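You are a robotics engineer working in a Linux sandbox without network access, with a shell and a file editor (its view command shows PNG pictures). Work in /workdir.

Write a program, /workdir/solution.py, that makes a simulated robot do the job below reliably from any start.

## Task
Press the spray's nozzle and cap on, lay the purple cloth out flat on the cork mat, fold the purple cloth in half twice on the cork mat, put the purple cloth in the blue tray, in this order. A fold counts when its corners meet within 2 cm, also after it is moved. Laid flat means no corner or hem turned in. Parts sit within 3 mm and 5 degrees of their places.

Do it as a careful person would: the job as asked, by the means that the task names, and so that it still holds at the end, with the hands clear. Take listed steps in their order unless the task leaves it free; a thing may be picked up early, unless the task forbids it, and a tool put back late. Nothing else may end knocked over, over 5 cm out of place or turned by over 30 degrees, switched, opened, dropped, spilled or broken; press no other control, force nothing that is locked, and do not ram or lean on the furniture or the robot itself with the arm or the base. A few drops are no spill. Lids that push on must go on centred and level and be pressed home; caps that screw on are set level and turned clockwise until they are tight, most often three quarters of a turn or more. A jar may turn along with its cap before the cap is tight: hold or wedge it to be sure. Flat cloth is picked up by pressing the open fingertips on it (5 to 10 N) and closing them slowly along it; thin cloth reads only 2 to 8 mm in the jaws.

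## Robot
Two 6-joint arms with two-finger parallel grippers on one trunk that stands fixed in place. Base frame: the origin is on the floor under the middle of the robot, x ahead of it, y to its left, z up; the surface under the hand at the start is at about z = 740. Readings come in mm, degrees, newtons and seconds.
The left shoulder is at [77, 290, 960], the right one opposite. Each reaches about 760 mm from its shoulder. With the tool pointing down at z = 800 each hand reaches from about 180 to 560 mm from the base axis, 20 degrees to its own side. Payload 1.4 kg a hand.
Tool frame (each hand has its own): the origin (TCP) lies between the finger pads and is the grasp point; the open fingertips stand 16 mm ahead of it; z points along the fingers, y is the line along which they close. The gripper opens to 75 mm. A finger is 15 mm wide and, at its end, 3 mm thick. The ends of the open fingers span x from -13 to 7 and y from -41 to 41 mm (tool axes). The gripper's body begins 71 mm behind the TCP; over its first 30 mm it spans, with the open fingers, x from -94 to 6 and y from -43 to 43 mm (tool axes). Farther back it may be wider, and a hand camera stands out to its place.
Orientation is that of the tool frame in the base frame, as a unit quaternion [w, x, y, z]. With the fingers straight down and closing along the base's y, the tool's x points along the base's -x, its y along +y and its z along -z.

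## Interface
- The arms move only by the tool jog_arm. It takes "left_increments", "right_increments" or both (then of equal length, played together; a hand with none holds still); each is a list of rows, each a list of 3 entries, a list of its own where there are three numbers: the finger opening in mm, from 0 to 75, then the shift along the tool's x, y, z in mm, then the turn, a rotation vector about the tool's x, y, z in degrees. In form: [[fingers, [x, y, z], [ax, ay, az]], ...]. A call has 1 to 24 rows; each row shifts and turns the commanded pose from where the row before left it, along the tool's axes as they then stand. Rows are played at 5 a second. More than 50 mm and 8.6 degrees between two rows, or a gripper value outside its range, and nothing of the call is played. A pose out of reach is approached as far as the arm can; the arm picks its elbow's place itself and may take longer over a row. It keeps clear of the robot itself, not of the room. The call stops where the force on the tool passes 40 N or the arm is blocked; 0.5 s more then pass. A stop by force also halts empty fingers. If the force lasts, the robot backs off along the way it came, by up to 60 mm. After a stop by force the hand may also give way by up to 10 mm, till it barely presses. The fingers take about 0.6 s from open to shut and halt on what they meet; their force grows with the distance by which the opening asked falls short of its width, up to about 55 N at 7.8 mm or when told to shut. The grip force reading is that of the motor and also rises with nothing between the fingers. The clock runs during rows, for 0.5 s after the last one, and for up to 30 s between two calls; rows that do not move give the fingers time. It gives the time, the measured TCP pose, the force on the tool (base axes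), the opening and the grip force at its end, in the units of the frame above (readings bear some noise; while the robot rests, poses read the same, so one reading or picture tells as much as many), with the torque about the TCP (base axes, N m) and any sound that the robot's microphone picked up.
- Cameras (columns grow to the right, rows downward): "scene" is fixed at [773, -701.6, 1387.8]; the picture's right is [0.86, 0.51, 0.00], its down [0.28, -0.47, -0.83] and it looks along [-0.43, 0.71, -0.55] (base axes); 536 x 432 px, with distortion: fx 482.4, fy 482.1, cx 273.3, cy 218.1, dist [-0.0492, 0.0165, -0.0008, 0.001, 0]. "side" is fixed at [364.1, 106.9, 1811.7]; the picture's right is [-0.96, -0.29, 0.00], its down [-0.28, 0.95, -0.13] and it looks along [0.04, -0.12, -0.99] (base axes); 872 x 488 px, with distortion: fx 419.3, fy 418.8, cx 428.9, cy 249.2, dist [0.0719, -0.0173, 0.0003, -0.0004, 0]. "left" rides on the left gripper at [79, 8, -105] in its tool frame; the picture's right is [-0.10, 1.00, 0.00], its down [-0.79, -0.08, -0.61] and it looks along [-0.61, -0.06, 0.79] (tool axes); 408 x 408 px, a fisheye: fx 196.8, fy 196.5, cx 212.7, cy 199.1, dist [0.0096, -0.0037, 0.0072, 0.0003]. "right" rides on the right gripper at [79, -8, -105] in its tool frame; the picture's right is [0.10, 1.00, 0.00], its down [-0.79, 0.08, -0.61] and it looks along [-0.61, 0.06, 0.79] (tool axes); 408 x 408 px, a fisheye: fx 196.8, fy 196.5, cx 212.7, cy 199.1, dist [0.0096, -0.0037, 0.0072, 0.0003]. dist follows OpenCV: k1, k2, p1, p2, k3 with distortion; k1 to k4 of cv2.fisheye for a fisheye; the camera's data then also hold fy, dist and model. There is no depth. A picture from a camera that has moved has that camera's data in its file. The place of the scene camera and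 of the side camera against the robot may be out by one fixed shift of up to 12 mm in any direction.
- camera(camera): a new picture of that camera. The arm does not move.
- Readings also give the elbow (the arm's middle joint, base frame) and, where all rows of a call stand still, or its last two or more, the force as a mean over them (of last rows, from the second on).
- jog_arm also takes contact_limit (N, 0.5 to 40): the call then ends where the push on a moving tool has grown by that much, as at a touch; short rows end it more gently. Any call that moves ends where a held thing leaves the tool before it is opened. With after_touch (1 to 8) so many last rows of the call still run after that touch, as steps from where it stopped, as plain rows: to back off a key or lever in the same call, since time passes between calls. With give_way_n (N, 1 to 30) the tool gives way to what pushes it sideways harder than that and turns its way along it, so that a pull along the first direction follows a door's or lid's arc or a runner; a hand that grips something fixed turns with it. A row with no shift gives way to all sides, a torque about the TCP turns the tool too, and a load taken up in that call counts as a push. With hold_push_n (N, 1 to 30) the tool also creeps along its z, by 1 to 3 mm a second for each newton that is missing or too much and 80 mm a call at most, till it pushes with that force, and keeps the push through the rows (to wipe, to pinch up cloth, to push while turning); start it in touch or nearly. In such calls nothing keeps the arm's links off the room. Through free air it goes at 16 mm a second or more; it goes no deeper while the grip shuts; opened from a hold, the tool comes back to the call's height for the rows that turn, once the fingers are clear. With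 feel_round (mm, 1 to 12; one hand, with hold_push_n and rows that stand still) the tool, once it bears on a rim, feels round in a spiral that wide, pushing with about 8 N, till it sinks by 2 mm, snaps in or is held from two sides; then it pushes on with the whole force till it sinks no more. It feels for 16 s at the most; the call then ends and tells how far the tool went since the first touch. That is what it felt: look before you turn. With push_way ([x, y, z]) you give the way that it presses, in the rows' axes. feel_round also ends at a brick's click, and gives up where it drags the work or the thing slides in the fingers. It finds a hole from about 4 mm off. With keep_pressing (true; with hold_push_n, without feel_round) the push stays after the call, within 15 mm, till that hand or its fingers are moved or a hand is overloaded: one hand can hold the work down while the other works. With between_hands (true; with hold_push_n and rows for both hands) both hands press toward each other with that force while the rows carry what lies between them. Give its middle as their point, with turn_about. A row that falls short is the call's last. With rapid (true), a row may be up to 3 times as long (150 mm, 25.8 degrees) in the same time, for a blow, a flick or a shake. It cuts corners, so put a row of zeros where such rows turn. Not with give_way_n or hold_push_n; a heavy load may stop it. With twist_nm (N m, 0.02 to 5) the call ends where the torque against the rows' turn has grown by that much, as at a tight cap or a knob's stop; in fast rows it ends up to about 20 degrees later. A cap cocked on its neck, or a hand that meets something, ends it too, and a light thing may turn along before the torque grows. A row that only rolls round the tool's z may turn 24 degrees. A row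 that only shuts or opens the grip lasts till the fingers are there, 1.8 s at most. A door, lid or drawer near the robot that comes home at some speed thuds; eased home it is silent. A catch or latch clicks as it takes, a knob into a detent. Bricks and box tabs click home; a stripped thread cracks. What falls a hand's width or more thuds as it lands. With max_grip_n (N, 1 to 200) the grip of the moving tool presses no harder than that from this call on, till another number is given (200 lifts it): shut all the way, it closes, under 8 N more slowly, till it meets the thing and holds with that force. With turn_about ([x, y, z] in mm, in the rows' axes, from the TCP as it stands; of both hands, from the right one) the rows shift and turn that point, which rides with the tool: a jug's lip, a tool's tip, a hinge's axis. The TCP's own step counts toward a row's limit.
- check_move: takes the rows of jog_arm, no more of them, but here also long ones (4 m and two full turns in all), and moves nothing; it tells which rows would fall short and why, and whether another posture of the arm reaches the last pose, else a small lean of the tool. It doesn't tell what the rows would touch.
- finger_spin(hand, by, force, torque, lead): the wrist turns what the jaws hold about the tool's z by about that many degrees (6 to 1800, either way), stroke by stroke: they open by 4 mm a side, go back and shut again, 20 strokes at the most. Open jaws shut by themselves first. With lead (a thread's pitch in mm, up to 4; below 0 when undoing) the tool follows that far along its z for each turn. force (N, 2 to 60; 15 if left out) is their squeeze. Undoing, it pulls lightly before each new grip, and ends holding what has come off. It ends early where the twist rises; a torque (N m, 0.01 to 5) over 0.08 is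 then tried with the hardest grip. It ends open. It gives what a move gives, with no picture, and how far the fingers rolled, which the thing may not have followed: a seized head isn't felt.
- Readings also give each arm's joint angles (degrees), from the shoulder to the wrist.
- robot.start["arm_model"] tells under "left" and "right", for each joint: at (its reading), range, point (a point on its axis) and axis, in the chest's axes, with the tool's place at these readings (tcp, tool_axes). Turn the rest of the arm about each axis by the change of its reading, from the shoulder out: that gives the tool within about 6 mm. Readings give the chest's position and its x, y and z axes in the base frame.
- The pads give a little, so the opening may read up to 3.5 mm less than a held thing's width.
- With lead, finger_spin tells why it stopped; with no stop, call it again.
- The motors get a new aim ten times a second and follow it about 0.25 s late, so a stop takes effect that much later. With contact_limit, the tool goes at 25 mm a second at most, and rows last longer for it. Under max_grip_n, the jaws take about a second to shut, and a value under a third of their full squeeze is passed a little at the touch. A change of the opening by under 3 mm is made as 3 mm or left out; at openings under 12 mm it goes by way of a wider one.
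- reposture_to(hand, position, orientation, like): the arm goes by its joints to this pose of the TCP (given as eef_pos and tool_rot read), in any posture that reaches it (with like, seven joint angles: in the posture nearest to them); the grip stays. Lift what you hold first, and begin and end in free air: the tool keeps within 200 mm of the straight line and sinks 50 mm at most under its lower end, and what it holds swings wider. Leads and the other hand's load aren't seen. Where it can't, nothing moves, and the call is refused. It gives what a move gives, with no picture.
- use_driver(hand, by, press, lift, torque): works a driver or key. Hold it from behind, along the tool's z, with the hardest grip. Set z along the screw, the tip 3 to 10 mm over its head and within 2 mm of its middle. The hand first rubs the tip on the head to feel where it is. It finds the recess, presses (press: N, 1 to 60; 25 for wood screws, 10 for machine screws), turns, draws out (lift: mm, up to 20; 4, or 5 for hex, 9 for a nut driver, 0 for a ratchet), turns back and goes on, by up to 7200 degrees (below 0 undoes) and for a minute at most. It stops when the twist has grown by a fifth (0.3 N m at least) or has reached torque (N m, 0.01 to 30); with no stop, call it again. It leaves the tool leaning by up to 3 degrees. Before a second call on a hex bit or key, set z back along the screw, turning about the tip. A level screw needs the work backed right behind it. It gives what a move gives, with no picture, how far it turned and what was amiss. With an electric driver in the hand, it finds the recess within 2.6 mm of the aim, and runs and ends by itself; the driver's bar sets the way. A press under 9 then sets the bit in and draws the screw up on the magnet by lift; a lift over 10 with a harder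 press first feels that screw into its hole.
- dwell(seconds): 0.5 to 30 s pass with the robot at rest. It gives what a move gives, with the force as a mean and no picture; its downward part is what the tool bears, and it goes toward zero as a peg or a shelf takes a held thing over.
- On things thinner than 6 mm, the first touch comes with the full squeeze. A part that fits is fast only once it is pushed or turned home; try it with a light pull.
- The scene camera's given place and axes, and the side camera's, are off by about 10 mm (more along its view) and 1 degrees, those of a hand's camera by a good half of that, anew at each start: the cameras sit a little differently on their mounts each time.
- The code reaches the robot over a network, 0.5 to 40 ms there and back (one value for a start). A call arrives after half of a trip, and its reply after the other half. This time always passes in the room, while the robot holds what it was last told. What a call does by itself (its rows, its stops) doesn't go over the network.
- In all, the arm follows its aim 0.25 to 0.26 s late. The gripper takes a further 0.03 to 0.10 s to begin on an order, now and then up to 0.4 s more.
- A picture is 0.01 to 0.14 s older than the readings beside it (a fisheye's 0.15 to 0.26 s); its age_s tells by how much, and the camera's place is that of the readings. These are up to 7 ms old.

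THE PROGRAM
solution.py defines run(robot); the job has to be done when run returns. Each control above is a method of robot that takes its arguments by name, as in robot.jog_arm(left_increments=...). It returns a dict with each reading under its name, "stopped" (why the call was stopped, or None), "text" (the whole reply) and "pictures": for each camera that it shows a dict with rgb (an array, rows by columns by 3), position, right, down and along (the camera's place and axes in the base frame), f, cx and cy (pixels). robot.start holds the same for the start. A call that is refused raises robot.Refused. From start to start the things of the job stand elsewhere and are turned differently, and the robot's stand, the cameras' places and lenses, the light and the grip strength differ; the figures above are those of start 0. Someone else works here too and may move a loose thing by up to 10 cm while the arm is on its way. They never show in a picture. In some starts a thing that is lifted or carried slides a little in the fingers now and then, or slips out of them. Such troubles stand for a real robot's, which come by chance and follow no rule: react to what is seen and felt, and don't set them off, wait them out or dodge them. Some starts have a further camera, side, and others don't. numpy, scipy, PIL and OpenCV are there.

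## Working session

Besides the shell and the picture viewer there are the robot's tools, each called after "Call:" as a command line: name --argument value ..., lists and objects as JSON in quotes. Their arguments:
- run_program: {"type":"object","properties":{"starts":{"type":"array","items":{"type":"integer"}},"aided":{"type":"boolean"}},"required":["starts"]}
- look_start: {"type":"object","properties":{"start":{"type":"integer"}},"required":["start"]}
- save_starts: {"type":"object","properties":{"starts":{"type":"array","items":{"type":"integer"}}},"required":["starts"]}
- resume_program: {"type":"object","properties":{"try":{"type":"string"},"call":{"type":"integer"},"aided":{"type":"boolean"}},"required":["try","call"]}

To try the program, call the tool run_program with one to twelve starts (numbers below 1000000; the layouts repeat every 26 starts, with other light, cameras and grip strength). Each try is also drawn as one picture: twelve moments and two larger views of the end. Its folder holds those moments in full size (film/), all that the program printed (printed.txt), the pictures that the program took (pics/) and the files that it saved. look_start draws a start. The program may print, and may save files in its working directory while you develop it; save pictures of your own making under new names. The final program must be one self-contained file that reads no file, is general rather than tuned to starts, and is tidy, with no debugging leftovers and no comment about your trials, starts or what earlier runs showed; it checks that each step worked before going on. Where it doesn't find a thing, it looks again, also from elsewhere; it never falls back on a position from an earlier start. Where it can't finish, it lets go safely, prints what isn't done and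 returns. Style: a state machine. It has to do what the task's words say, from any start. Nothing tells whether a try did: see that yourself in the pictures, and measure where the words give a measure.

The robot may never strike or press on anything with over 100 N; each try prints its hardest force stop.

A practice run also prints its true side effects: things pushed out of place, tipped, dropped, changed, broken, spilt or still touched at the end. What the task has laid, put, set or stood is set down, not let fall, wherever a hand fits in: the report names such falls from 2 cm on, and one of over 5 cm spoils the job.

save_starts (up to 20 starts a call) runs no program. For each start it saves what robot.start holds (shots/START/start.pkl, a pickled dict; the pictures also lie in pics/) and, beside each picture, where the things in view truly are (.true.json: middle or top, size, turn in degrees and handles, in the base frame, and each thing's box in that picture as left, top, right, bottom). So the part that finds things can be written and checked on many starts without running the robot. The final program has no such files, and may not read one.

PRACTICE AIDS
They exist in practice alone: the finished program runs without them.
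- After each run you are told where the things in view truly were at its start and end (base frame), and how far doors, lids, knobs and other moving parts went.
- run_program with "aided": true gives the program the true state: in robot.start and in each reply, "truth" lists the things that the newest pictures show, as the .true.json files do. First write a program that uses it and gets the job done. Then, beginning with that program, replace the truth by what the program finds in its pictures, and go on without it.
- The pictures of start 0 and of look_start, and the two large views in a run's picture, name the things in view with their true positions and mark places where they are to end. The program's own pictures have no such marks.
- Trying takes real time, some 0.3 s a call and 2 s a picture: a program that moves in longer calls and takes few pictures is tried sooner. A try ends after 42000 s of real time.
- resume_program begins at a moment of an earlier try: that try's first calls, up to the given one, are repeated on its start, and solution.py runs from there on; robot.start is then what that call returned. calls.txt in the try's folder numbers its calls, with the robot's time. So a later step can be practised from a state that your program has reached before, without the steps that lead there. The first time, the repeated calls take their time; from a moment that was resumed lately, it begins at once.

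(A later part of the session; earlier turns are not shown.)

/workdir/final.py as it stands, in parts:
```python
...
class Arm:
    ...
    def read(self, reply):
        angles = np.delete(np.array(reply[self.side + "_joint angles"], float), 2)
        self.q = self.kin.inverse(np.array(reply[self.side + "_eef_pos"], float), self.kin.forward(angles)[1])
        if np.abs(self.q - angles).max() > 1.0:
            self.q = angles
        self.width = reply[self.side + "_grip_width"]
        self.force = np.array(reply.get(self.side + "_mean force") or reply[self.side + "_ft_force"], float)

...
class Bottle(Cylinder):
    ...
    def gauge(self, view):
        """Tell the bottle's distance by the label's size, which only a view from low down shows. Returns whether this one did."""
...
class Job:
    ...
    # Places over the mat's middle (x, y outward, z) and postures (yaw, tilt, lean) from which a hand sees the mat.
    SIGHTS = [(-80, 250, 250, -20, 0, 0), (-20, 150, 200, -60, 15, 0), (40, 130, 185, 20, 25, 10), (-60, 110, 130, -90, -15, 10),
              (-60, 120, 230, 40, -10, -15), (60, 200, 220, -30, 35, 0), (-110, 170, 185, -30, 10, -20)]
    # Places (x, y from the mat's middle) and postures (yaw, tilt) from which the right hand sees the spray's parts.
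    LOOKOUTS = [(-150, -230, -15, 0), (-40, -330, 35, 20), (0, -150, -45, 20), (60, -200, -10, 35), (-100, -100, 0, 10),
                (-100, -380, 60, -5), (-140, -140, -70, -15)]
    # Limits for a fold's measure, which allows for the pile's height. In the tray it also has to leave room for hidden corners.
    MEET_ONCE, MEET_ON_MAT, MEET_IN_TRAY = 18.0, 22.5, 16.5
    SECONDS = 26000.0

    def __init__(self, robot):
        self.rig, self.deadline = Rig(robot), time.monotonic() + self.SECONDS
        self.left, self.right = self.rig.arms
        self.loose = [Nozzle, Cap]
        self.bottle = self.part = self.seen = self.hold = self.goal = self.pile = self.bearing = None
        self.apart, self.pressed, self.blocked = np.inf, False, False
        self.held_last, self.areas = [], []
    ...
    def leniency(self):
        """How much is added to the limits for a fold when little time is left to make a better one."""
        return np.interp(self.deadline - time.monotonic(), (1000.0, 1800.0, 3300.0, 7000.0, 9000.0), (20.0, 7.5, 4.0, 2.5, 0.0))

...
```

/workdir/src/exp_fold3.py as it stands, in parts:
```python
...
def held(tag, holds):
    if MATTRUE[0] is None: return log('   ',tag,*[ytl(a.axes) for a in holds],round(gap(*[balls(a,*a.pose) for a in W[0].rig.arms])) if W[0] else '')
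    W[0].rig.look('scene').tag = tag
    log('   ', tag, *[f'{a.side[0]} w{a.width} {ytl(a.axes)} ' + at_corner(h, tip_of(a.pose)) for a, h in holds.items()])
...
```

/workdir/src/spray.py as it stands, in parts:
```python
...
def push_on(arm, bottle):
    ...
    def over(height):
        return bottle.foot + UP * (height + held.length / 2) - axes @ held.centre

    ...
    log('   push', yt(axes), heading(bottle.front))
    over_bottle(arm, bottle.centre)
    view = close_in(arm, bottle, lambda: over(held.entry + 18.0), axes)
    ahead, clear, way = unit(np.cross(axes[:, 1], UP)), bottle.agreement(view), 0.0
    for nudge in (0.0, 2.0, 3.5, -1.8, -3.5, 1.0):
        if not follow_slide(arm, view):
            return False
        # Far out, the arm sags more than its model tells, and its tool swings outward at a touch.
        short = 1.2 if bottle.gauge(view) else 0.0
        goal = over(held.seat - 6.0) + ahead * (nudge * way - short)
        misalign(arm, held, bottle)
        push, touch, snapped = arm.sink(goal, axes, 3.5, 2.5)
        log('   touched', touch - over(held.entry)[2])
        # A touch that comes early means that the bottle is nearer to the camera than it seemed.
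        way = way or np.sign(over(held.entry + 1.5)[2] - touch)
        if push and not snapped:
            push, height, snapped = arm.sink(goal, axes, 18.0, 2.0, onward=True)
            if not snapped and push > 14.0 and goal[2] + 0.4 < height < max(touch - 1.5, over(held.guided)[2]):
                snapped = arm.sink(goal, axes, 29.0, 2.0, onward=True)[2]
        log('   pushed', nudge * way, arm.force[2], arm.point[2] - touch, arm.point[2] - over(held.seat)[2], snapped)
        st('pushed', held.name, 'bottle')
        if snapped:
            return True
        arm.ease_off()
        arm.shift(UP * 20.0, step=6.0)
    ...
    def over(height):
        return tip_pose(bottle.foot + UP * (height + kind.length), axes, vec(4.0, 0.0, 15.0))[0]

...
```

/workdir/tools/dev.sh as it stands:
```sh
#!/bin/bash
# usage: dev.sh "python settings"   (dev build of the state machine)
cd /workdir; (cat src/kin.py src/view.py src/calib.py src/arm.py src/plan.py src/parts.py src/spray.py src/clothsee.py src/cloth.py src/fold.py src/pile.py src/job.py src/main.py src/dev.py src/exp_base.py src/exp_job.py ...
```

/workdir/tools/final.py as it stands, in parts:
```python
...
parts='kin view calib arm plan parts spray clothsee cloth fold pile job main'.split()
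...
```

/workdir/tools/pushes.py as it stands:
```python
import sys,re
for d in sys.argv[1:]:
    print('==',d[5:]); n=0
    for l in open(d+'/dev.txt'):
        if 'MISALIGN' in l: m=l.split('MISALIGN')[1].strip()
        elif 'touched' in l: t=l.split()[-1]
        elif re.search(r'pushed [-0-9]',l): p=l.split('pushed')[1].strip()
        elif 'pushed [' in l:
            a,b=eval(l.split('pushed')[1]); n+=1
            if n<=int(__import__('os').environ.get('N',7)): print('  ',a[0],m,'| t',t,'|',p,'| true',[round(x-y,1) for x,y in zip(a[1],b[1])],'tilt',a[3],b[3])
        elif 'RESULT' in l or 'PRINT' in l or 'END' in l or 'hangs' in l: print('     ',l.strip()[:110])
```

```bash
cd /workdir && for d in runs/148_start*; do echo -n "$d  "; tail -n 1 $d/calls.txt | cut -c1-80; done; sed -n 80,194p src/parts.py
```

```text
runs/148_start300  1202 1957.7 s jog_arm
runs/148_start301  854 1231.0 s jog_arm
runs/148_start302  4912 8665.9 s jog_arm
runs/148_start303  877 1324.3 s jog_arm
runs/148_start304  5351 9494.5 s jog_arm
runs/148_start305  4253 7279.4 s jog_arm
runs/148_start306  1863 3079.9 s jog_arm
runs/148_start307  2471 4090.0 s jog_arm
runs/148_start308  646 957.6 s jog_arm
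runs/148_start309  562 716.6 s jog_arm
runs/148_start310  2666 4452.7 s jog_arm
runs/148_start311  1001 1534.1 s jog_arm

    @property
    def upright(self):
        return abs(self.axis[2]) > 0.7

    @property
    def height(self):
        """The middle's height over what the part rests on."""
        return self.length / 2 if self.upright else self.radius

    @property
    def post(self):
        radius = self.radius if self.upright else np.hypot(self.radius, self.length / 2)
        return self.centre, radius, self.centre[2] + self.height

    @classmethod
    def rested(cls, views, mat, place, steps):
        """The part near a place on the bench, standing or lying, whichever fits the views better."""
        parts = [cls(place, axis) for axis in cls.attitudes]
        for part in parts:
            for some in (steps[:2], steps[2:]):
                part.centre[2] = mat.ground(part.centre) + part.height
                part.fit(views, some)
        return max(parts, key=lambda part: part.score * (cls.favour if part.upright else 1.0))

    @classmethod
    def find(cls, views, mat, others=()):
        """The best fit among the patches of the part's colour and size on the bench, or None."""
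        found, tried = [], []
        for view in views:
            _, _, stats, middles = cv2.connectedComponentsWithStats(cls.colour(view.image)[1].astype(np.uint8))
            for area, middle in zip(stats[1:, 4], middles[1:]):
                seed = cls(view.on_plane(middle, TABLE_Z + cls(np.zeros(3)).height))
                size = area / seed.scale(view) ** 2 / (2.0 * cls.radius * cls.length)
                if (0.1 < size < 2.5 and area > 12 and mat.near(seed.centre)
                        and all(norm(seed.centre - place) > cls.radius for place in tried)):
                    tried.append(seed.centre)
                    found.append(cls.rested(views, mat, seed.centre, (cls.radius / 3.2, 2.0, 1.0, 0.5)))
        found = [part for part in found if all(norm((part.centre - other.centre)[:2]) > 0.9 * (cls.radius + other.radius) for other in others)]
        support = [np.sort([part.agreement(view) for view in views])[-2:].mean() for part in found]
        log('   find', cls.__name__, [(p.centre.round(1).tolist(), round(float(s), 2)) for p, s in zip(found, support)])
        return found[int(np.argmax(support))] if found and max(support) > cls.enough else None


class Bottle(Cylinder):
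    """The bottle, known by its label."""

    name, radius, length, height, enough, least = "bottle", 21.2, 60.5, 43.5, 0.29, 0.15
    colour, attitudes, favour, solid = staticmethod(teal), [UP], 1.0, False

    @property
    def foot(self):
        return self.centre - UP * self.height

    @property
    def post(self):
        return self.centre, self.radius + 1.0, self.foot[2] + 132.0

    def orient(self, views):
        """Find the way that the label faces. It goes two thirds of the way round."""
        normals = along(np.arange(0.0, 360.0, 10.0))
        points = self.centre + normals * self.radius + UP * np.linspace(-26.0, 26.0, 7)[:, None, None]
        votes, seen = 0.0, 0.0
        for view in views:
            facing = np.maximum(normals @ unit(view.origin - self.centre), 0.0) * view.shows(view.project(self.centre))
            votes = votes + facing * (np.minimum(2.0 * at_pixels(teal(view.image)[1], view.project(points)).mean(0), 1.0) - 0.5)
            seen = seen + facing
        matches = np.tanh(4.0 * (normals @ normals.T + 0.47)) @ (votes / (seen + 0.2))
        self.front = unit(np.exp(2.0 * (matches - matches.max())) @ normals)

    def gauge(self, view):
        """Tell the bottle's distance by the label's size, which only a view from low down shows. Returns whether this one did."""
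        sight = unit(self.centre - view.origin)
        if sight[2] < -0.8 or self.front @ sight > 0.15:
            return False
        across = unit(np.cross(sight, UP))
        self.fit([view], (0.8, 0.4, 0.15), [3.0 * sight, across, 0.5 * np.cross(across, sight)], self.front)
        return True


class Fitting(Cylinder):
    """A part that is pushed on the bottle. Once it is oriented, its axis points out of its open end.

    Heights of its rim on the bottle: near the top (entry), surely on its way (guided) and home (seat).
    The fingertips take it at a height (hold) over its rim."""

    attitudes = [-UP, along(0.0)]

    def orient(self, views):
        """Tell the open end by the shade inside its rim. Returns whether a view showed an end well enough."""
        votes = 0.0
        for view in views:
            eye = unit(view.origin - self.centre)
            facing, near = eye @ self.axis, unit(eye - (eye @ self.axis) * self.axis)
            if abs(facing) * self.scale(view) * self.bore > 0.9 + self.bore / 6 and self.agreement(view) > 0.7:
                face = self.centre + np.sign(facing) * self.axis * self.length / 2
                ring = along(np.arange(0.0, 360.0, 30.0))[:, :2] @ [near, np.cross(self.axis, near)]
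                shade, light = (np.median(at_pixels(view.image[..., 1], view.project(face + radius * ring)))
                                for radius in (0.4 * self.bore, self.rim))
                votes += np.sign(facing) * np.clip(self.dark - shade / light, -0.2, 0.2)
                log('      end', round(facing, 2), round(self.scale(view), 2), round(shade / light, 2))
        self.axis = self.axis * (-1.0 if votes < 0.0 else 1.0)
        return abs(votes) > 0.12 or (self.upright and votes == 0.0)


class Nozzle(Fitting):
    name, radius, length, bore, rim, dark, enough, least, favour = "nozzle", 7.0, 16.0, 2.5, 4.5, 0.43, 0.6, 0.35, 1.08
    entry, guided, seat, hold, grip = 112.0, 109.0, 106.3, 3.5, 55.0
    colour = staticmethod(black)


class Cap(Fitting):
    name, radius, length, bore, rim, dark, enough, least, favour = "cap", 13.0, 36.0, 12.0, 11.6, 0.72, 0.65, 0.4, 1.0
    entry, guided, seat, hold, grip = 116.0, 101.0, 92.0, 16.0, 30.0
    colour = staticmethod(teal)
```

```bash
cd /workdir && mkdir -p old31 && cp src/{kin,view,calib,arm,plan,parts,spray,clothsee,cloth,fold,pile,job,main}.py old31/ && python3 - <<'E'
import re
p='src/spray.py'; s=open(p).read()
a='''        short = 1.2 if bottle.gauge(view) else 0.0
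        goal = over(held.seat - 6.0) + ahead * (nudge * way - short)
'''
b='''        goal = ahead * (nudge * way - 1.2 if bottle.gauge(view) else 0.6 * nudge * way) + over(held.seat - 6.0)
'''
assert a in s; s=s.replace(a,b)
a='''        if push and not snapped:
            push, height'''
b='''        if push and not snapped and touch < over(held.atop)[2]:
            push, height'''
assert a in s; s=s.replace(a,b)
open(p,'w').write(s)
p='src/parts.py'; s=open(p).read()
for a,b in [("Heights of its rim on the bottle: near the top (entry), surely on its way (guided) and home (seat).","Heights of its rim on the bottle: caught on the top (atop), going in (entry), surely on its way (guided) and home (seat)."),
("entry, guided, seat, hold, grip = 112.0,","atop, entry, guided, seat, hold, grip = 120.0, 112.0,"),
("entry, guided, seat, hold, grip = 116.0,","atop, entry, guided, seat, hold, grip = 118.0, 116.0,")]:
    assert a in s; s=s.replace(a,b)
open(p,'w').write(s)
E
tools/py tools/final.py; tools/dev.sh "TMAX=360;STOP=('locate_tray',)"; grep -n "atop" solution.py
```

```text
lines 2510 PAR inlined 0 undefined set()
unused ['__init__']
long lines 0
1007:    Heights of its rim on the bottle: caught on the top (atop), going in (entry), surely on its way (guided) and home (seat).
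1031:    atop, entry, guided, seat, hold, grip = 120.0, 112.0, 109.0, 106.3, 3.5, 55.0
1037:    atop, entry, guided, seat, hold, grip = 118.0, 116.0, 101.0, 92.0, 16.0, 30.0
1276:        if push and not snapped and touch < over(held.atop)[2]:
```

Call:
run_program --starts '[1051,1053,1054,1055,1056,1057,1058,1060,1061,1062,1064,1065]' --aided true

```text
start 1051: the program ran to its end; ended at 288 s after 251 calls; force stops 0; side effects: none; picture: runs/152_start1051/film.png
truly, at the start (base frame, mm): screen spray bottle middle [593.0, -276.0, 797.0], turned 165.0 degrees; black spray nozzle middle [410.0, -289.0, 748.0], turned -45.0 degrees; teal spray cap middle [365.0, -291.0, 753.0], turned 80.0 degrees; purple cloth middle [426.0, 292.0, 759.0], its own corners [[509.0, 292.0, 741.0], [466.0, 216.0, 741.0], [358.0, 305.0, 741.0], [449.0, 390.0, 741.0]], 27% lying open; cork mat top [488.0, -20.0, 743.0], turned -90.0 degrees; blue tray top [683.0, 310.0, 744.0], turned -90.0 degrees; new display middle [441.0, -406.0, 755.0], turned -90.0 degrees; cracked display middle [508.0, -557.0, 775.0], turned -90.0 degrees; blue keypad cover middle [508.0, -583.0, 777.0], turned -90.0 degrees; small parts board middle [513.0, -406.0, 746.0], turned -90.0 degrees
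truly, at the end (base frame, mm): screen spray bottle middle [592.0, -276.0, 797.0], turned 165.0 degrees; black spray nozzle middle [592.0, -276.0, 854.0], turned -80.0 degrees; teal spray cap middle [592.0, -276.0, 850.0], turned -134.0 degrees; purple cloth middle [426.0, 292.0, 759.0], its own corners [[509.0, 292.0, 741.0], [466.0, 216.0, 741.0], [358.0, 305.0, 741.0], [449.0, 390.0, 741.0]], 27% lying open; cork mat top [488.0, -20.0, 743.0], turned -90.0 degrees; blue tray top [683.0, 310.0, 744.0], turned -90.0 degrees; small parts board middle [513.0, -406.0, 746.0], turned -90.0 degrees; new display middle [441.0, -406.0, 755.0], turned -90.0 degrees; cracked display middle [508.0, -557.0, 775.0], turned -90.0 degrees; blue keypad cover middle [508.0, -583.0, 777.0], turned -90.0 degrees; keypad cellphone leaflet middle [747.0, -583.0, 873.0], turned -90.0 degrees

start 1053: the program ran to its end; ended at 333 s after 296 calls; force stops 0; side effects: none; picture: runs/152_start1053/film.png
truly, at the start (base frame, mm): screen spray bottle middle [483.0, -340.0, 797.0], turned -126.0 degrees; black spray nozzle middle [547.0, -360.0, 748.0], turned -7.0 degrees; teal spray cap middle [552.0, -301.0, 753.0], turned 38.0 degrees; purple cloth middle [456.0, 293.0, 760.0], its own corners [[523.0, 349.0, 742.0], [541.0, 236.0, 744.0], [377.0, 265.0, 741.0], [453.0, 407.0, 747.0]], 26% lying open; cork mat top [488.0, -70.0, 743.0], turned -90.0 degrees; blue tray top [683.0, 260.0, 744.0], turned -90.0 degrees; new display middle [441.0, -456.0, 755.0], turned -90.0 degrees
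truly, at the end (base frame, mm): screen spray bottle middle [485.0, -339.0, 797.0], turned -126.0 degrees; black spray nozzle middle [485.0, -339.0, 854.0], turned -38.0 degrees; teal spray cap middle [485.0, -339.0, 850.0], turned 109.0 degrees; purple cloth middle [456.0, 293.0, 760.0], its own corners [[523.0, 349.0, 742.0], [541.0, 236.0, 744.0], [377.0, 265.0, 741.0], [453.0, 407.0, 747.0]], 26% lying open; cork mat top [488.0, -70.0, 743.0], turned -90.0 degrees; blue tray top [683.0, 260.0, 744.0], turned -90.0 degrees; new display middle [441.0, -456.0, 755.0], turned -90.0 degrees; small parts board middle [513.0, -456.0, 746.0], turned -90.0 degrees; cracked display middle [508.0, -607.0, 775.0], turned -90.0 degrees; blue keypad cover middle [508.0, -633.0, 777.0], turned -90.0 degrees

start 1054: the program ran to its end; ended at 382 s after 351 calls; force stops 0; side effects: none; picture: runs/152_start1054/film.png
truly, at the start (base frame, mm): screen spray bottle middle [409.0, -350.0, 797.0], turned 107.0 degrees; black spray nozzle middle [627.0, -317.0, 748.0], turned -90.0 degrees; teal spray cap middle [512.0, -310.0, 753.0], turned -104.0 degrees; purple cloth middle [468.0, 234.0, 758.0], its own corners [[550.0, 239.0, 741.0], [497.0, 161.0, 742.0], [394.0, 242.0, 741.0], [462.0, 338.0, 741.0]], 26% lying open; cork mat top [538.0, -70.0, 743.0], turned -90.0 degrees; blue tray top [733.0, 260.0, 744.0], turned -90.0 degrees; new display middle [491.0, -456.0, 755.0], turned -90.0 degrees; cracked display middle [558.0, -607.0, 775.0], turned -90.0 degrees; small parts board middle [563.0, -456.0, 746.0], turned -90.0 degrees; blue keypad cover middle [558.0, -633.0, 777.0], turned -90.0 degrees
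truly, at the end (base frame, mm): screen spray bottle middle [411.0, -354.0, 797.0], turned 106.0 degrees; black spray nozzle middle [411.0, -354.0, 854.0], turned 157.0 degrees; teal spray cap middle [411.0, -354.0, 850.0], turned 71.0 degrees; purple cloth middle [468.0, 234.0, 758.0], its own corners [[550.0, 239.0, 741.0], [497.0, 161.0, 742.0], [394.0, 242.0, 741.0], [462.0, 338.0, 741.0]], 26% lying open; cork mat top [538.0, -70.0, 743.0], turned -90.0 degrees; blue tray top [733.0, 260.0, 744.0], turned -90.0 degrees; new display middle [491.0, -456.0, 755.0], turned -90.0 degrees; small parts board middle [563.0, -456.0, 746.0], turned -90.0 degrees; blue keypad cover middle [558.0, -633.0, 777.0], turned -90.0 degrees

start 1055: the program ran to its end; ended at 363 s after 325 calls; force stops 0; side effects: none; picture: runs/152_start1055/film.png
truly, at the start (base frame, mm): screen spray bottle middle [508.0, -315.0, 797.0], turned 51.0 degrees; black spray nozzle middle [395.0, -326.0, 748.0], turned -157.0 degrees; teal spray cap middle [304.0, -304.0, 753.0], turned -119.0 degrees; purple cloth middle [384.0, 272.0, 759.0], its own corners [[462.0, 310.0, 755.0], [441.0, 230.0, 741.0], [299.0, 249.0, 741.0], [301.0, 367.0, 751.0]], 29% lying open; cork mat top [438.0, -70.0, 743.0], turned -90.0 degrees; blue tray top [633.0, 260.0, 744.0], turned -90.0 degrees; new display middle [391.0, -456.0, 755.0], turned -90.0 degrees; cracked display middle [458.0, -607.0, 775.0], turned -90.0 degrees; small parts board middle [463.0, -456.0, 746.0], turned -90.0 degrees; blue keypad cover middle [458.0, -633.0, 777.0], turned -90.0 degrees
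truly, at the end (base frame, mm): screen spray bottle middle [507.0, -315.0, 797.0], turned 51.0 degrees; black spray nozzle middle [507.0, -315.0, 854.0], turned -123.0 degrees; teal spray cap middle [507.0, -315.0, 850.0], turned -82.0 degrees; purple cloth middle [384.0, 272.0, 759.0], its own corners [[462.0, 310.0, 755.0], [441.0, 230.0, 741.0], [299.0, 249.0, 741.0], [301.0, 367.0, 751.0]], 29% lying open; cork mat top [438.0, -70.0, 743.0], turned -90.0 degrees; blue tray top [633.0, 260.0, 744.0], turned -90.0 degrees; small parts board middle [463.0, -456.0, 746.0], turned -90.0 degrees; new display middle [391.0, -456.0, 755.0], turned -90.0 degrees; blue keypad cover middle [458.0, -633.0, 777.0], turned -90.0 degrees; keypad cellphone leaflet middle [697.0, -633.0, 873.0], turned -90.0 degrees

start 1056: the program ran to its end; ended at 287 s after 247 calls; force stops 0; side effects: none; picture: runs/152_start1056/film.png
truly, at the start (base frame, mm): screen spray bottle middle [425.0, -261.0, 797.0], turned 76.0 degrees; black spray nozzle middle [394.0, -315.0, 748.0], turned -15.0 degrees; teal spray cap middle [343.0, -309.0, 753.0], turned 44.0 degrees; purple cloth middle [433.0, 327.0, 758.0], its own corners [[515.0, 338.0, 750.0], [482.0, 263.0, 742.0], [354.0, 322.0, 741.0], [360.0, 437.0, 741.0]], 29% lying open; cork mat top [488.0, -20.0, 743.0], turned -90.0 degrees; blue tray top [683.0, 310.0, 744.0], turned -90.0 degrees; new display middle [441.0, -406.0, 755.0], turned -90.0 degrees; cracked display middle [508.0, -557.0, 775.0], turned -90.0 degrees; blue keypad cover middle [508.0, -583.0, 777.0], turned -90.0 degrees; small parts board middle [513.0, -406.0, 746.0], turned -90.0 degrees
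truly, at the end (base frame, mm): screen spray bottle middle [424.0, -261.0, 797.0], turned 76.0 degrees; black spray nozzle middle [424.0, -261.0, 855.0], turned 174.0 degrees; teal spray cap middle [424.0, -261.0, 850.0], turned 164.0 degrees; purple cloth middle [433.0, 327.0, 758.0], its own corners [[515.0, 338.0, 750.0], [482.0, 263.0, 742.0], [354.0, 322.0, 741.0], [360.0, 437.0, 741.0]], 29% lying open; cork mat top [488.0, -20.0, 743.0], turned -90.0 degrees; blue tray top [683.0, 310.0, 744.0], turned -90.0 degrees; new display middle [441.0, -406.0, 755.0], turned -90.0 degrees; small parts board middle [513.0, -406.0, 746.0], turned -90.0 degrees; cracked display middle [508.0, -557.0, 775.0], turned -90.0 degrees; blue keypad cover middle [508.0, -583.0, 777.0], turned -90.0 degrees

start 1057: the program ran to its end; ended at 363 s after 318 calls; force stops 0; side effects: none; picture: runs/152_start1057/film.png
truly, at the start (base frame, mm): screen spray bottle middle [410.0, -359.0, 797.0], turned -82.0 degrees; black spray nozzle middle [466.0, -319.0, 748.0], turned 95.0 degrees; teal spray cap middle [761.0, -252.0, 753.0], turned 161.0 degrees; purple cloth middle [462.0, 263.0, 758.0], its own corners [[533.0, 300.0, 741.0], [535.0, 210.0, 747.0], [393.0, 217.0, 741.0], [374.0, 354.0, 741.0]], 28% lying open; cork mat top [538.0, -70.0, 743.0], turned -90.0 degrees; blue tray top [733.0, 260.0, 744.0], turned -90.0 degrees; new display middle [491.0, -456.0, 755.0], turned -90.0 degrees; cracked display middle [558.0, -607.0, 775.0], turned -90.0 degrees; small parts board middle [563.0, -456.0, 746.0], turned -90.0 degrees; blue keypad cover middle [558.0, -633.0, 777.0], turned -90.0 degrees
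truly, at the end (base frame, mm): screen spray bottle middle [409.0, -359.0, 797.0], turned -82.0 degrees; black spray nozzle middle [410.0, -359.0, 855.0], turned 122.0 degrees; teal spray cap middle [409.0, -359.0, 850.0], turned -103.0 degrees; purple cloth middle [462.0, 263.0, 758.0], its own corners [[533.0, 300.0, 741.0], [535.0, 210.0, 747.0], [393.0, 217.0, 741.0], [374.0, 354.0, 741.0]], 28% lying open; cork mat top [538.0, -70.0, 743.0], turned -90.0 degrees; blue tray top [733.0, 260.0, 744.0], turned -90.0 degrees; new display middle [491.0, -456.0, 755.0], turned -90.0 degrees; small parts board middle [563.0, -456.0, 746.0], turned -90.0 degrees; cracked display middle [558.0, -607.0, 775.0], turned -90.0 degrees; blue keypad cover middle [558.0, -633.0, 777.0], turned -90.0 degrees

start 1058: the program ran to its end; ended at 329 s after 301 calls; force stops 0; side effects: none; picture: runs/152_start1058/film.png
truly, at the start (base frame, mm): screen spray bottle middle [549.0, -191.0, 797.0], turned 0.0 degrees; black spray nozzle middle [313.0, -230.0, 748.0], turned 25.0 degrees; teal spray cap middle [471.0, -261.0, 753.0], turned 61.0 degrees; purple cloth middle [378.0, 318.0, 758.0], its own corners [[451.0, 364.0, 742.0], [455.0, 282.0, 743.0], [314.0, 261.0, 741.0], [305.0, 397.0, 741.0]], 29% lying open; cork mat top [438.0, 30.0, 743.0], turned -90.0 degrees; blue tray top [633.0, 360.0, 744.0], turned -90.0 degrees; new display middle [391.0, -356.0, 755.0], turned -90.0 degrees; cracked display middle [458.0, -507.0, 775.0], turned -90.0 degrees; blue keypad cover middle [458.0, -533.0, 777.0], turned -90.0 degrees; small parts board middle [463.0, -356.0, 746.0], turned -90.0 degrees; red scrap tray middle [463.0, -701.0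, 752.0], turned -90.0 degrees
truly, at the end (base frame, mm): screen spray bottle middle [549.0, -191.0, 797.0], turned 0.0 degrees; black spray nozzle middle [549.0, -191.0, 854.0], turned 30.0 degrees; teal spray cap middle [549.0, -191.0, 850.0], turned -99.0 degrees; purple cloth middle [378.0, 318.0, 758.0], its own corners [[451.0, 364.0, 742.0], [455.0, 282.0, 743.0], [314.0, 261.0, 741.0], [305.0, 397.0, 741.0]], 29% lying open; cork mat top [438.0, 30.0, 743.0], turned -90.0 degrees; blue tray top [633.0, 360.0, 744.0], turned -90.0 degrees; small parts board middle [463.0, -356.0, 746.0], turned -90.0 degrees; new display middle [391.0, -356.0, 755.0], turned -90.0 degrees; cracked display middle [458.0, -507.0, 775.0], turned -90.0 degrees; blue tray middle [633.0, 360.0, 755.0], turned -90.0 degrees; blue keypad cover middle [458.0, -533.0, 777.0], turned -90.0 degrees

start 1060: the program ran to its end; ended at 329 s after 286 calls; force stops 0; side effects: none; picture: runs/152_start1060/film.png
truly, at the start (base frame, mm): screen spray bottle middle [487.0, -238.0, 797.0], turned 52.0 degrees; black spray nozzle middle [279.0, -306.0, 748.0], turned 18.0 degrees; teal spray cap middle [317.0, -258.0, 753.0], turned 170.0 degrees; purple cloth middle [396.0, 328.0, 759.0], its own corners [[471.0, 355.0, 751.0], [472.0, 278.0, 745.0], [332.0, 305.0, 741.0], [322.0, 425.0, 741.0]], 29% lying open; cork mat top [438.0, 30.0, 743.0], turned -90.0 degrees; blue tray top [633.0, 360.0, 744.0], turned -90.0 degrees; new display middle [391.0, -356.0, 755.0], turned -90.0 degrees; cracked display middle [458.0, -507.0, 775.0], turned -90.0 degrees; blue keypad cover middle [458.0, -533.0, 777.0], turned -90.0 degrees; small parts board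 middle [463.0, -356.0, 746.0], turned -90.0 degrees; red scrap tray middle [463.0, -701.0, 752.0], turned -90.0 degrees
truly, at the end (base frame, mm): screen spray bottle middle [486.0, -243.0, 797.0], turned 52.0 degrees; black spray nozzle middle [486.0, -243.0, 855.0], turned 138.0 degrees; teal spray cap middle [486.0, -243.0, 850.0], turned 134.0 degrees; purple cloth middle [396.0, 328.0, 759.0], its own corners [[471.0, 355.0, 751.0], [472.0, 278.0, 745.0], [332.0, 305.0, 741.0], [322.0, 425.0, 741.0]], 29% lying open; cork mat top [438.0, 30.0, 743.0], turned -90.0 degrees; blue tray top [633.0, 360.0, 744.0], turned -90.0 degrees; new display middle [391.0, -356.0, 755.0], turned -90.0 degrees; small parts board middle [463.0, -356.0, 746.0], turned -90.0 degrees; cracked display middle [458.0, -507.0, 775.0], turned -90.0 degrees; blue keypad cover middle [458.0, -533.0, 777.0], turned -90.0 degrees; keypad cellphone leaflet middle [697.0, -533.0, 873.0], turned -90.0 degrees; blue tray middle [633.0, 360.0, 755.0], turned -90.0 degrees

start 1061: the program ran to its end; ended at 354 s after 313 calls; force stops 0; side effects: none; picture: runs/152_start1061/film.png
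truly, at the start (base frame, mm): screen spray bottle middle [459.0, -352.0, 797.0], turned 105.0 degrees; black spray nozzle middle [360.0, -349.0, 748.0], turned -110.0 degrees; teal spray cap middle [541.0, -288.0, 753.0], turned -133.0 degrees; purple cloth middle [468.0, 273.0, 759.0], its own corners [[557.0, 279.0, 749.0], [516.0, 208.0, 741.0], [399.0, 274.0, 741.0], [425.0, 387.0, 741.0]], 31% lying open; cork mat top [538.0, -70.0, 743.0], turned -90.0 degrees; blue tray top [733.0, 260.0, 744.0], turned -90.0 degrees; new display middle [491.0, -456.0, 755.0], turned -90.0 degrees; cracked display middle [558.0, -607.0, 775.0], turned -90.0 degrees; blue keypad cover middle [558.0, -633.0, 777.0], turned -90.0 degrees; small parts board middle [563.0, -456.0, 746.0], turned -90.0 degrees
truly, at the end (base frame, mm): screen spray bottle middle [459.0, -354.0, 797.0], turned 106.0 degrees; black spray nozzle middle [459.0, -354.0, 855.0], turned 155.0 degrees; teal spray cap middle [459.0, -354.0, 850.0], turned -172.0 degrees; purple cloth middle [468.0, 273.0, 759.0], its own corners [[557.0, 279.0, 749.0], [516.0, 208.0, 741.0], [399.0, 274.0, 741.0], [425.0, 387.0, 741.0]], 31% lying open; cork mat top [538.0, -70.0, 743.0], turned -90.0 degrees; blue tray top [733.0, 260.0, 744.0], turned -90.0 degrees; new display middle [491.0, -456.0, 755.0], turned -90.0 degrees; small parts board middle [563.0, -456.0, 746.0], turned -90.0 degrees; cracked display middle [558.0, -607.0, 775.0], turned -90.0 degrees; blue keypad cover middle [558.0, -633.0, 777.0], turned -90.0 degrees

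start 1062: the program ran to its end; ended at 312 s after 284 calls; force stops 0; side effects: none; picture: runs/152_start1062/film.png
truly, at the start (base frame, mm): screen spray bottle middle [429.0, -356.0, 797.0], turned 12.0 degrees; black spray nozzle middle [617.0, -339.0, 748.0], turned -179.0 degrees; teal spray cap middle [500.0, -283.0, 753.0], turned -92.0 degrees; purple cloth middle [456.0, 290.0, 759.0], its own corners [[534.0, 313.0, 741.0], [506.0, 236.0, 741.0], [391.0, 260.0, 742.0], [380.0, 394.0, 741.0]], 28% lying open; cork mat top [538.0, -70.0, 743.0], turned -90.0 degrees; blue tray top [733.0, 260.0, 744.0], turned -90.0 degrees; new display middle [491.0, -456.0, 755.0], turned -90.0 degrees; cracked display middle [558.0, -607.0, 775.0], turned -90.0 degrees; blue keypad cover middle [558.0, -633.0, 777.0], turned -90.0 degrees; small parts board middle [563.0, -456.0, 746.0], turned -90.0 degrees
truly, at the end (base frame, mm): screen spray bottle middle [430.0, -356.0, 797.0], turned 12.0 degrees; black spray nozzle middle [430.0, -356.0, 855.0], turned 155.0 degrees; teal spray cap middle [430.0, -356.0, 850.0], turned 66.0 degrees; purple cloth middle [456.0, 290.0, 759.0], its own corners [[534.0, 313.0, 741.0], [506.0, 236.0, 741.0], [391.0, 260.0, 742.0], [380.0, 394.0, 741.0]], 28% lying open; cork mat top [538.0, -70.0, 743.0], turned -90.0 degrees; blue tray top [733.0, 260.0, 744.0], turned -90.0 degrees; new display middle [491.0, -456.0, 755.0], turned -90.0 degrees; small parts board middle [563.0, -456.0, 746.0], turned -90.0 degrees; cracked display middle [558.0, -607.0, 775.0], turned -90.0 degrees; blue keypad cover middle [558.0, -633.0, 777.0], turned -90.0 degrees

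start 1064: the program ran to its end; ended at 305 s after 256 calls; force stops 0; side effects: none; picture: runs/152_start1064/film.png
truly, at the start (base frame, mm): screen spray bottle middle [491.0, -282.0, 797.0], turned 170.0 degrees; black spray nozzle middle [417.0, -315.0, 748.0], turned -79.0 degrees; teal spray cap middle [336.0, -267.0, 753.0], turned 73.0 degrees; purple cloth middle [449.0, 335.0, 761.0], its own corners [[523.0, 326.0, 750.0], [482.0, 254.0, 746.0], [388.0, 341.0, 741.0], [456.0, 447.0, 741.0]], 25% lying open; cork mat top [488.0, -20.0, 743.0], turned -90.0 degrees; blue tray top [683.0, 310.0, 744.0], turned -90.0 degrees; new display middle [441.0, -406.0, 755.0], turned -90.0 degrees; steel display retainer middle [508.0, -557.0, 775.0], turned -90.0 degrees; cracked display middle [508.0, -557.0, 775.0], turned -90.0 degrees; blue keypad cover middle [508.0, -583.0, 777.0], turned -90.0 degrees; small parts board middle [513.0, -406.0, 746.0], turned -90.0 degrees
truly, at the end (base frame, mm): screen spray bottle middle [490.0, -281.0, 797.0], turned 170.0 degrees; black spray nozzle middle [490.0, -281.0, 854.0], turned 22.0 degrees; teal spray cap middle [490.0, -281.0, 850.0], turned 78.0 degrees; purple cloth middle [449.0, 335.0, 761.0], its own corners [[523.0, 326.0, 750.0], [482.0, 254.0, 746.0], [388.0, 341.0, 741.0], [456.0, 447.0, 741.0]], 25% lying open; cork mat top [488.0, -20.0, 743.0], turned -90.0 degrees; blue tray top [683.0, 310.0, 744.0], turned -90.0 degrees; new display middle [441.0, -406.0, 755.0], turned -90.0 degrees; small parts board middle [513.0, -406.0, 746.0], turned -90.0 degrees; steel display retainer middle [508.0, -557.0, 775.0], turned -90.0 degrees; cracked display middle [508.0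, -557.0, 775.0], turned -90.0 degrees; blue keypad cover middle [508.0, -583.0, 777.0], turned -90.0 degrees

start 1065: the program ran to its end; ended at 273 s after 247 calls; force stops 0; side effects: none; picture: runs/152_start1065/film.png
truly, at the start (base frame, mm): screen spray bottle middle [569.0, -259.0, 797.0], turned -57.0 degrees; black spray nozzle middle [456.0, -266.0, 748.0], turned 65.0 degrees; teal spray cap middle [391.0, -280.0, 753.0], turned 72.0 degrees; purple cloth middle [419.0, 310.0, 760.0], its own corners [[486.0, 359.0, 741.0], [466.0, 270.0, 741.0], [346.0, 292.0, 741.0], [361.0, 406.0, 742.0]], 25% lying open; cork mat top [488.0, -20.0, 743.0], turned -90.0 degrees; blue tray top [683.0, 310.0, 744.0], turned -90.0 degrees; new display middle [441.0, -406.0, 755.0], turned -90.0 degrees; steel display retainer middle [508.0, -557.0, 775.0], turned -90.0 degrees; cracked display middle [508.0, -557.0, 775.0], turned -90.0 degrees; blue keypad cover middle [508.0, -583.0, 777.0], turned -90.0 degrees; small parts board middle [513.0, -406.0, 746.0], turned -90.0 degrees
truly, at the end (base frame, mm): screen spray bottle middle [570.0, -259.0, 797.0], turned -57.0 degrees; black spray nozzle middle [570.0, -259.0, 854.0], turned 71.0 degrees; teal spray cap middle [570.0, -259.0, 850.0], turned -112.0 degrees; purple cloth middle [419.0, 310.0, 760.0], its own corners [[486.0, 359.0, 741.0], [466.0, 270.0, 741.0], [346.0, 292.0, 741.0], [361.0, 406.0, 742.0]], 25% lying open; cork mat top [488.0, -20.0, 743.0], turned -90.0 degrees; blue tray top [683.0, 310.0, 744.0], turned -90.0 degrees; small parts board middle [513.0, -406.0, 746.0], turned -90.0 degrees; new display middle [441.0, -406.0, 755.0], turned -90.0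 degrees; steel display retainer middle [508.0, -557.0, 775.0], turned -90.0 degrees; cracked display middle [508.0, -557.0, 775.0], turned -90.0 degrees; blue keypad cover middle [508.0, -583.0, 777.0], turned -90.0 degrees; keypad cellphone leaflet middle [747.0, -583.0, 873.0], turned -90.0 degrees
```

```bash
cd /workdir && N=9 python3 tools/pushes.py runs/152_start* | grep -E "==|False|PRINT|hangs" | cut -c1-170; for f in plan clothsee cloth fold pile job main; do diff old30/$f.py src/$f.py; done; grep -n "def release" -A16 src/cloth.py; grep -n "def holding" -A5 src/*.py | grep -v ctx; grep -n "def work_place" -A16 src/cloth.py; grep -n "work_place\|strip_edge" src/{cloth,fold,job,pile}.py
```

```text
== 152_start1051
== 152_start1053
== 152_start1054
   nozzle ahead 0.8 side 1.0 z -1.6 (-110, 19) | t 2.45 | -0.0 18.79 -1.92 6.23 False | true [0.0, -2.0, 64.0] tilt 0 0
== 152_start1055
== 152_start1056
== 152_start1057
== 152_start1058
   nozzle ahead 2.5 side -0.7 z -1.9 (19, 17) | t 2.85 | -0.0 19.68 -4.99 3.56 False | true [3.0, -1.0, 64.0] tilt 2 0
== 152_start1060
== 152_start1061
   cap ahead 0.7 side 0.4 z -0.3 (-95, 15) | t -9.19 | 0.0 0.37 -7.52 7.29 False | true [-1.0, -1.0, 60.0] tilt 1 2
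== 152_start1062
== 152_start1064
== 152_start1065
78c78
<     x, y, z = np.moveaxis(centres, -1, 0)
---
>     x, z = centres[..., 0], centres[..., 2]
66c66
< def stroke(rig, shifts, openings, push):
---
> def stroke(shifts, openings, push):
89c89
<     stroke(rig, shifts or dict.fromkeys(tips, np.zeros(3)), (opening, SHUT), 7.0)
---
>     stroke(shifts or dict.fromkeys(tips, np.zeros(3)), (opening, SHUT), 7.0)
94c94
<         stroke(rig, {arm: np.zeros(3)}, (opening, SHUT), 10.0)
---
>         stroke({arm: np.zeros(3)}, (opening, SHUT), 10.0)
149c149
<     least = y + 128.0 + np.sqrt(max(145.0 ** 2 - beside ** 2, 95.0 ** 2))
---
>     least = y + 128.0 + np.sqrt(max(145.0 ** 2 - beside ** 2, 115.0 ** 2))
275c275
<                     options.append((unlike + 0.06 * cost + (0.1 - 0.9 * across) * abs(turn) + pinched * (holds is None), unlike, tips, postures, holds))
---
>                     options.append((unlike + 0.06 * cost + (0.1 - 0.9 * across) * abs(turn) + pinched * (holds is None), tips, postures, holds))
332c332
<     stroke(rig, {arm: arm.kin.sign * gathered(arm.axes, along(90.0)) + way * gathered(arm.axes, along(0.0)) for arm in tips}, (SHUT, opening), 4.0)
---
>     stroke({arm: arm.kin.sign * gathered(arm.axes, along(90.0)) + way * gathered(arm.axes, along(0.0)) for arm in tips}, (SHUT, opening), 4.0)
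268c268
<     stroke(rig, {arm: -way * ((inside + outside) / 2.0 + 3.0)}, (inside + outside, SHUT), 8.0 + 2.0 * misses)
---
>     stroke({arm: -way * ((inside + outside) / 2.0 + 3.0)}, (inside + outside, SHUT), 8.0 + 2.0 * misses)
98c98
<         stroke(rig, {arm: np.zeros(3)}, (10.0, 10.0), 5.0)
---
>         stroke({arm: np.zeros(3)}, (10.0, 10.0), 5.0)
23c23
<         self.apart, self.pressed = np.inf, False
---
>         self.apart, self.pressed, self.blocked = np.inf, False, False
130a131
>         bottle.centre = at_height(bottle.centre, self.rig.mat.ground(bottle.centre) + bottle.height)
210,211c211,212
<         unlike, tips, postures, holds = grips
<         mark(tips, unlike, holds)
---
>         tips, postures, holds = grips
>         mark(tips, 0, holds)
345a347,351
>     def set_back(self, trouble):
>         self.setbacks, self.blocked = self.setbacks + 1, isinstance(trouble, Blocked)
>         self.count(*(("moving freely", 25) if self.blocked else ("recovering", 150)))
>         return self.recover
> 
363c369
<         """Lay down a cloth that is still held."""
---
>         """Lay down a cloth that is still held: on the mat if one hand can draw it there freely, else where it is."""
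365,366c371,373
<         if len(arms) == 2 or arms and self.setbacks > 5:
<             self.rig.play({arm: path(arm.aimed, tip_pose(at_height(tip_of(arm.aimed), MAT_Z + 25.0), arm.aimed[1]), 20.0) for arm in arms})
---
>         if len(arms) == 2 or arms and (self.blocked or self.setbacks > 5):
>             low = {arm: tip_pose(at_height(tip_of(arm.pose), MAT_Z + 25.0), arm.aimed[1]) for arm in arms}
>             self.rig.play({arm: path(arm.aimed, low[arm], 20.0) for arm in arms}, pushing=True)
3a4
>         self.blocked = True
8c9
<         except (Failed, self.rig.robot.Refused) as trouble:
---
>         except (Failed, self.rig.robot.Refused, *UNREADABLE) as trouble:
23,25c24
<                 job.count("recovering", 150)
<                 job.setbacks += 1
<                 state = job.recover
---
>                 state = job.set_back(trouble)
116:def release(rig, arms, opening=40.0):
117-    rig.play(dict.fromkeys(arms, [None] * 4), dict.fromkeys(arms, np.linspace(SHUT, opening, 5)[1:]))
118-    rise(rig, arms)
119-
120-
121-def holding(rig, least=0.25):
122-    """The hands with cloth in their jaws. It thins out as it is carried."""
123-    return [arm for arm in rig.arms if arm.grip == SHUT and least < arm.width < 14.0]
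124-
125-
126-def waypoints(stages, step=60.0):
127-    """Points at most a step apart on the straight ways between stages, without the first."""
128-    points = []
129-    for a, b in zip(stages, stages[1:]):
130-        count = int(np.ceil(max(np.abs(b - a).max(), 1.0) / step))
131-        points += [a + (b - a) * k / count for k in range(1, count + 1)]
132-    return points
src/cloth.py:121:def holding(rig, least=0.25):
src/cloth.py-122-    """The hands with cloth in their jaws. It thins out as it is carried."""
src/cloth.py-123-    return [arm for arm in rig.arms if arm.grip == SHUT and least < arm.width < 14.0]
src/cloth.py-124-
src/cloth.py-125-
src/cloth.py-126-def waypoints(stages, step=60.0):
--
--
--
145:def work_place(rig):
146-    """Where the flat cloth's middle is to lie: all on the mat, as handy as may be, and with room between it and the bottle."""
147-    x, y, _ = rig.posts["bottle"][0]
148-    beside = min(abs(x - strip_edge(rig) + 14.0), abs(x - rig.mat.centre[0] + 110.0))
149-    least = y + 128.0 + np.sqrt(max(145.0 ** 2 - beside ** 2, 115.0 ** 2))
150-    return rig.mat.centre + np.clip(vec(450.0, max(least, 2.0), MAT_Z) - rig.mat.centre, [-16.0, 0.0, 0.0], [16.0, 20.0, 0.0])
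151-
152-
153-def strip_edge(rig):
154-    """How far ahead the once folded cloth's loose edges are to lie."""
155-    return max(rig.mat.centre[0] - 30.0, 430.0)
156-
157-
158-def drape(rig, arm):
159-    """Let the cloth hang from one hand and draw it across the mat, so that its lowest corner trails."""
160-    tip, side = tip_of(arm.aimed), arm.kin.sign
161-    middle = vec(min(rig.mat.centre[0], 470.0), *rig.mat.centre[1:])
src/cloth.py:145:def work_place(rig):
src/cloth.py:148:    beside = min(abs(x - strip_edge(rig) + 14.0), abs(x - rig.mat.centre[0] + 110.0))
src/cloth.py:153:def strip_edge(rig):
src/cloth.py:286:    span, place = Span(rig), work_place(rig)
src/job.py:228:        fold_away(rig, holds, goals, max(quad.corners[:, 0].max() - strip_edge(rig), 0.0))
```

```bash
cd /workdir && sed -n 240,335p src/cloth.py; grep -n "stroke(" src/{cloth,fold,job,pile}.py | cut -c1-120; python3 - <<'E'
p='src/job.py'; s=open(p).read()
a="np.interp(self.deadline - time.monotonic(), (1000.0, 1800.0, 3300.0, 7000.0, 9000.0), (20.0, 7.5, 4.0, 2.5, 0.0))"
b="np.interp((self.deadline - time.monotonic()) / self.SECONDS, (0.03, 0.05, 0.09, 0.2, 0.25), (20.0, 7.5, 4.0, 2.5, 0.0))"
assert a in s; s=s.replace(a,b).replace("SECONDS = 26000.0","SECONDS = 36000.0")
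open(p,'w').write(s)
E
tools/py tools/final.py && sed 's/SECONDS = 36000.0/SECONDS = 4400.0/' final.py > solution.py && diff final.py solution.py; python3 -m pyflakes final.py 2>&1 | head
```

```text
def grip_spot(corner, depth):
    return corner.point + corner.inward * depth, np.cross(UP, corner.inward)


def edge_holds(rig, ends, turn, toward):
    """Holds at two corners: on the edge between them if the cloth is to be laid toward the robot, else on the edges beside it."""
    holds = {}
    for arm, corner in zip(rig.arms, ends):
        side, other = sorted(corner.sides, key=lambda side: side @ along(turn + 90.0) * arm.kin.sign, reverse=not toward)
        inset = Hold.INSET + Hold.DEPTH * np.tan(np.radians(np.clip(90.0 - corner.angle, 0.0, 35.0)))
        holds[arm] = Hold(corner.point, unit(other - (other @ side) * side), side, Hold.DEPTH, inset, turn)
    return holds


def choose_grips(rig, seen, corners, last, depth, by_edges, across):
    """The two corners to spread the cloth from, other than those held last: spots, postures and, if edges can be raked, holds.

    With across, a side edge is preferred, so that the cloth hangs the other way than before."""
    pairs = [(hem_cost(seen, a, b) + 60.0 * all(any(norm((c.point - p)[:2]) < 65.0 for p in last) for c in (a, b)), a, b)
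             for a in corners for b in corners if norm(a.point - b.point) > 150.0]
    options = []
    for unlike, *pair in sorted(pairs, key=lambda pair: pair[0])[:5]:
        for ends in (pair, pair[::-1]):
            turn = wrap(heading(ends[0].point - ends[1].point) - 90.0)
            if abs(turn) > 115.0:
                continue
            toward = (seen.centre - ends[0].point) @ along(turn) > 0.0
            spots = {arm: grip_spot(corner, depth) for arm, corner in zip(rig.arms, ends)}
            ways = [({arm: spot[0] for arm, spot in spots.items()}, *pinch_postures(spots), None)]
            if by_edges:
                holds = edge_holds(rig, ends, turn, toward)
                ways.append((*rake_postures(holds), holds))
            for tips, postures, cost, holds in ways:
                if cost < 1000.0:
                    pinched = (12.0 + 25.0 * (seen.area > 0.8)) * by_edges + 6.0 * toward
                    options.append((unlike + 0.06 * cost + (0.1 - 0.9 * across) * abs(turn) + pinched * (holds is None), tips, postures, holds))
    return min(options, key=lambda option: option[0])[1:] if options else None


def spread(rig, seen):
    """Hang the cloth taut between both hands and lay it on the mat, the held edge leading.

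    Returns the way along x that it was laid, and whether the jaws could be levelled at the end."""
    def stage(x, z):
        return vec(x, place[1], MAT_Z + z, 0.0, width)

    span, place = Span(rig), work_place(rig)
    first = span.first
    way = -np.sign((seen.centre - first[:3]) @ along(first[3]))
    end = max(place[0] + 120.0, 566.0) if way > 0.0 else min(place[0] - 112.0, 392.0)
    start = np.clip(end - way * 390.0, 240.0, 710.0)
    width = first[4]
    span.go([first + vec(0.0, 0.0, 110.0, 0.0, 0.0), stage(np.clip(first[0], 380.0, 500.0), 320.0)], 30.0)
    width = span.stretch(330.0)
    span.go([stage(start, 308.0)], 30.0)
    spy('hang')
    level, width = max(abs(end - start) - 275.0, 61.0), min(width, SIDE + 6.0)
    span.go([stage(start + way * 60.0, 240.0), stage(start + way * level, 240.0),
             stage(end - way * 24.0, 75.0), stage(end - way * 7.0, 32.0), stage(end, 12.0)])
    tips = {arm: tip_of(arm.aimed) for arm in rig.arms}
    costs = {arm: angle_between(POSTURES, span.axes[arm]) + angle_between(POSTURES, arm.axes)
             + strain(arm, *tip_pose(tip, halfway(POSTURES, arm.axes)), spare=-5.0) for arm, tip in tips.items()}
    postures, cost = best_postures(tips, dict.fromkeys(tips, POSTURES), costs)
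    log('   laid', way, first[3], first[4], width, [(yt(span.axes[a]), ytl(a.axes), yt(postures[a])) for a in tips], round(cost))
    if cost < 1000.0:
        rig.play({arm: path(arm.aimed, tip_pose(tip, postures[arm])) for arm, tip in tips.items()})
    spy('laid')
    return way, cost < 1000.0


def spread_by_edges(rig, seen, holds):
    """Spread the cloth from two raked corners. Returns where they end."""
    take(rig, seen, holds)
    signs = {arm: -np.sign(arm.axes[:, 1] @ hold.way) for arm, hold in holds.items()}
    spread(rig, seen)
    ends = [tip_of(arm.pose) for arm in holds]
    let_fall(rig, {arm: unit(at_height(arm.axes[:, 1], 0.0)) * sign for arm, sign in signs.items()}, 22.0, (9.0, 5.0), 20.0)
    return ends


def spread_by_pinches(rig, seen, tips, postures, opening):
    """Spread the cloth from two pinched corners, and smooth the pinches out. Returns where they end."""
    def gathered(axes, line):
        return 0.5 * opening * abs(axes[:, 1] @ line) * line

    hover(rig, seen, tips, postures)
    line = unit(tips[rig.left] - tips[rig.right])
    pinch(rig, tips, postures, opening, {arm: -arm.kin.sign * gathered(postures[arm], line) - UP for arm in tips})
    way, level = spread(rig, seen)
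    if not level:
        release(rig, rig.arms)
        return []
    stroke({arm: arm.kin.sign * gathered(arm.axes, along(90.0)) + way * gathered(arm.axes, along(0.0)) for arm in tips}, (SHUT, opening), 4.0)
    ends = [tip_of(arm.pose) for arm in tips]
    rise(rig, rig.arms)
    return ends
src/cloth.py:66:def stroke(shifts, openings, push):
src/cloth.py:89:    stroke(shifts or dict.fromkeys(tips, np.zeros(3)), (opening, SHUT), 7.0)
src/cloth.py:94:        stroke({arm: np.zeros(3)}, (opening, SHUT), 10.0)
src/cloth.py:332:    stroke({arm: arm.kin.sign * gathered(arm.axes, along(90.0)) + way * gathered(arm.axes, along(0.0)) 
src/fold.py:268:    stroke({arm: -way * ((inside + outside) / 2.0 + 3.0)}, (inside + outside, SHUT), 8.0 + 2.0 * misses)
src/pile.py:98:        stroke({arm: np.zeros(3)}, (10.0, 10.0), 5.0)
lines 2510 PAR inlined 0 undefined set()
unused ['__init__']
long lines 0
2142c2142
<     SECONDS = 36000.0
---
>     SECONDS = 4400.0
python3.13: No module named pyflakes
```

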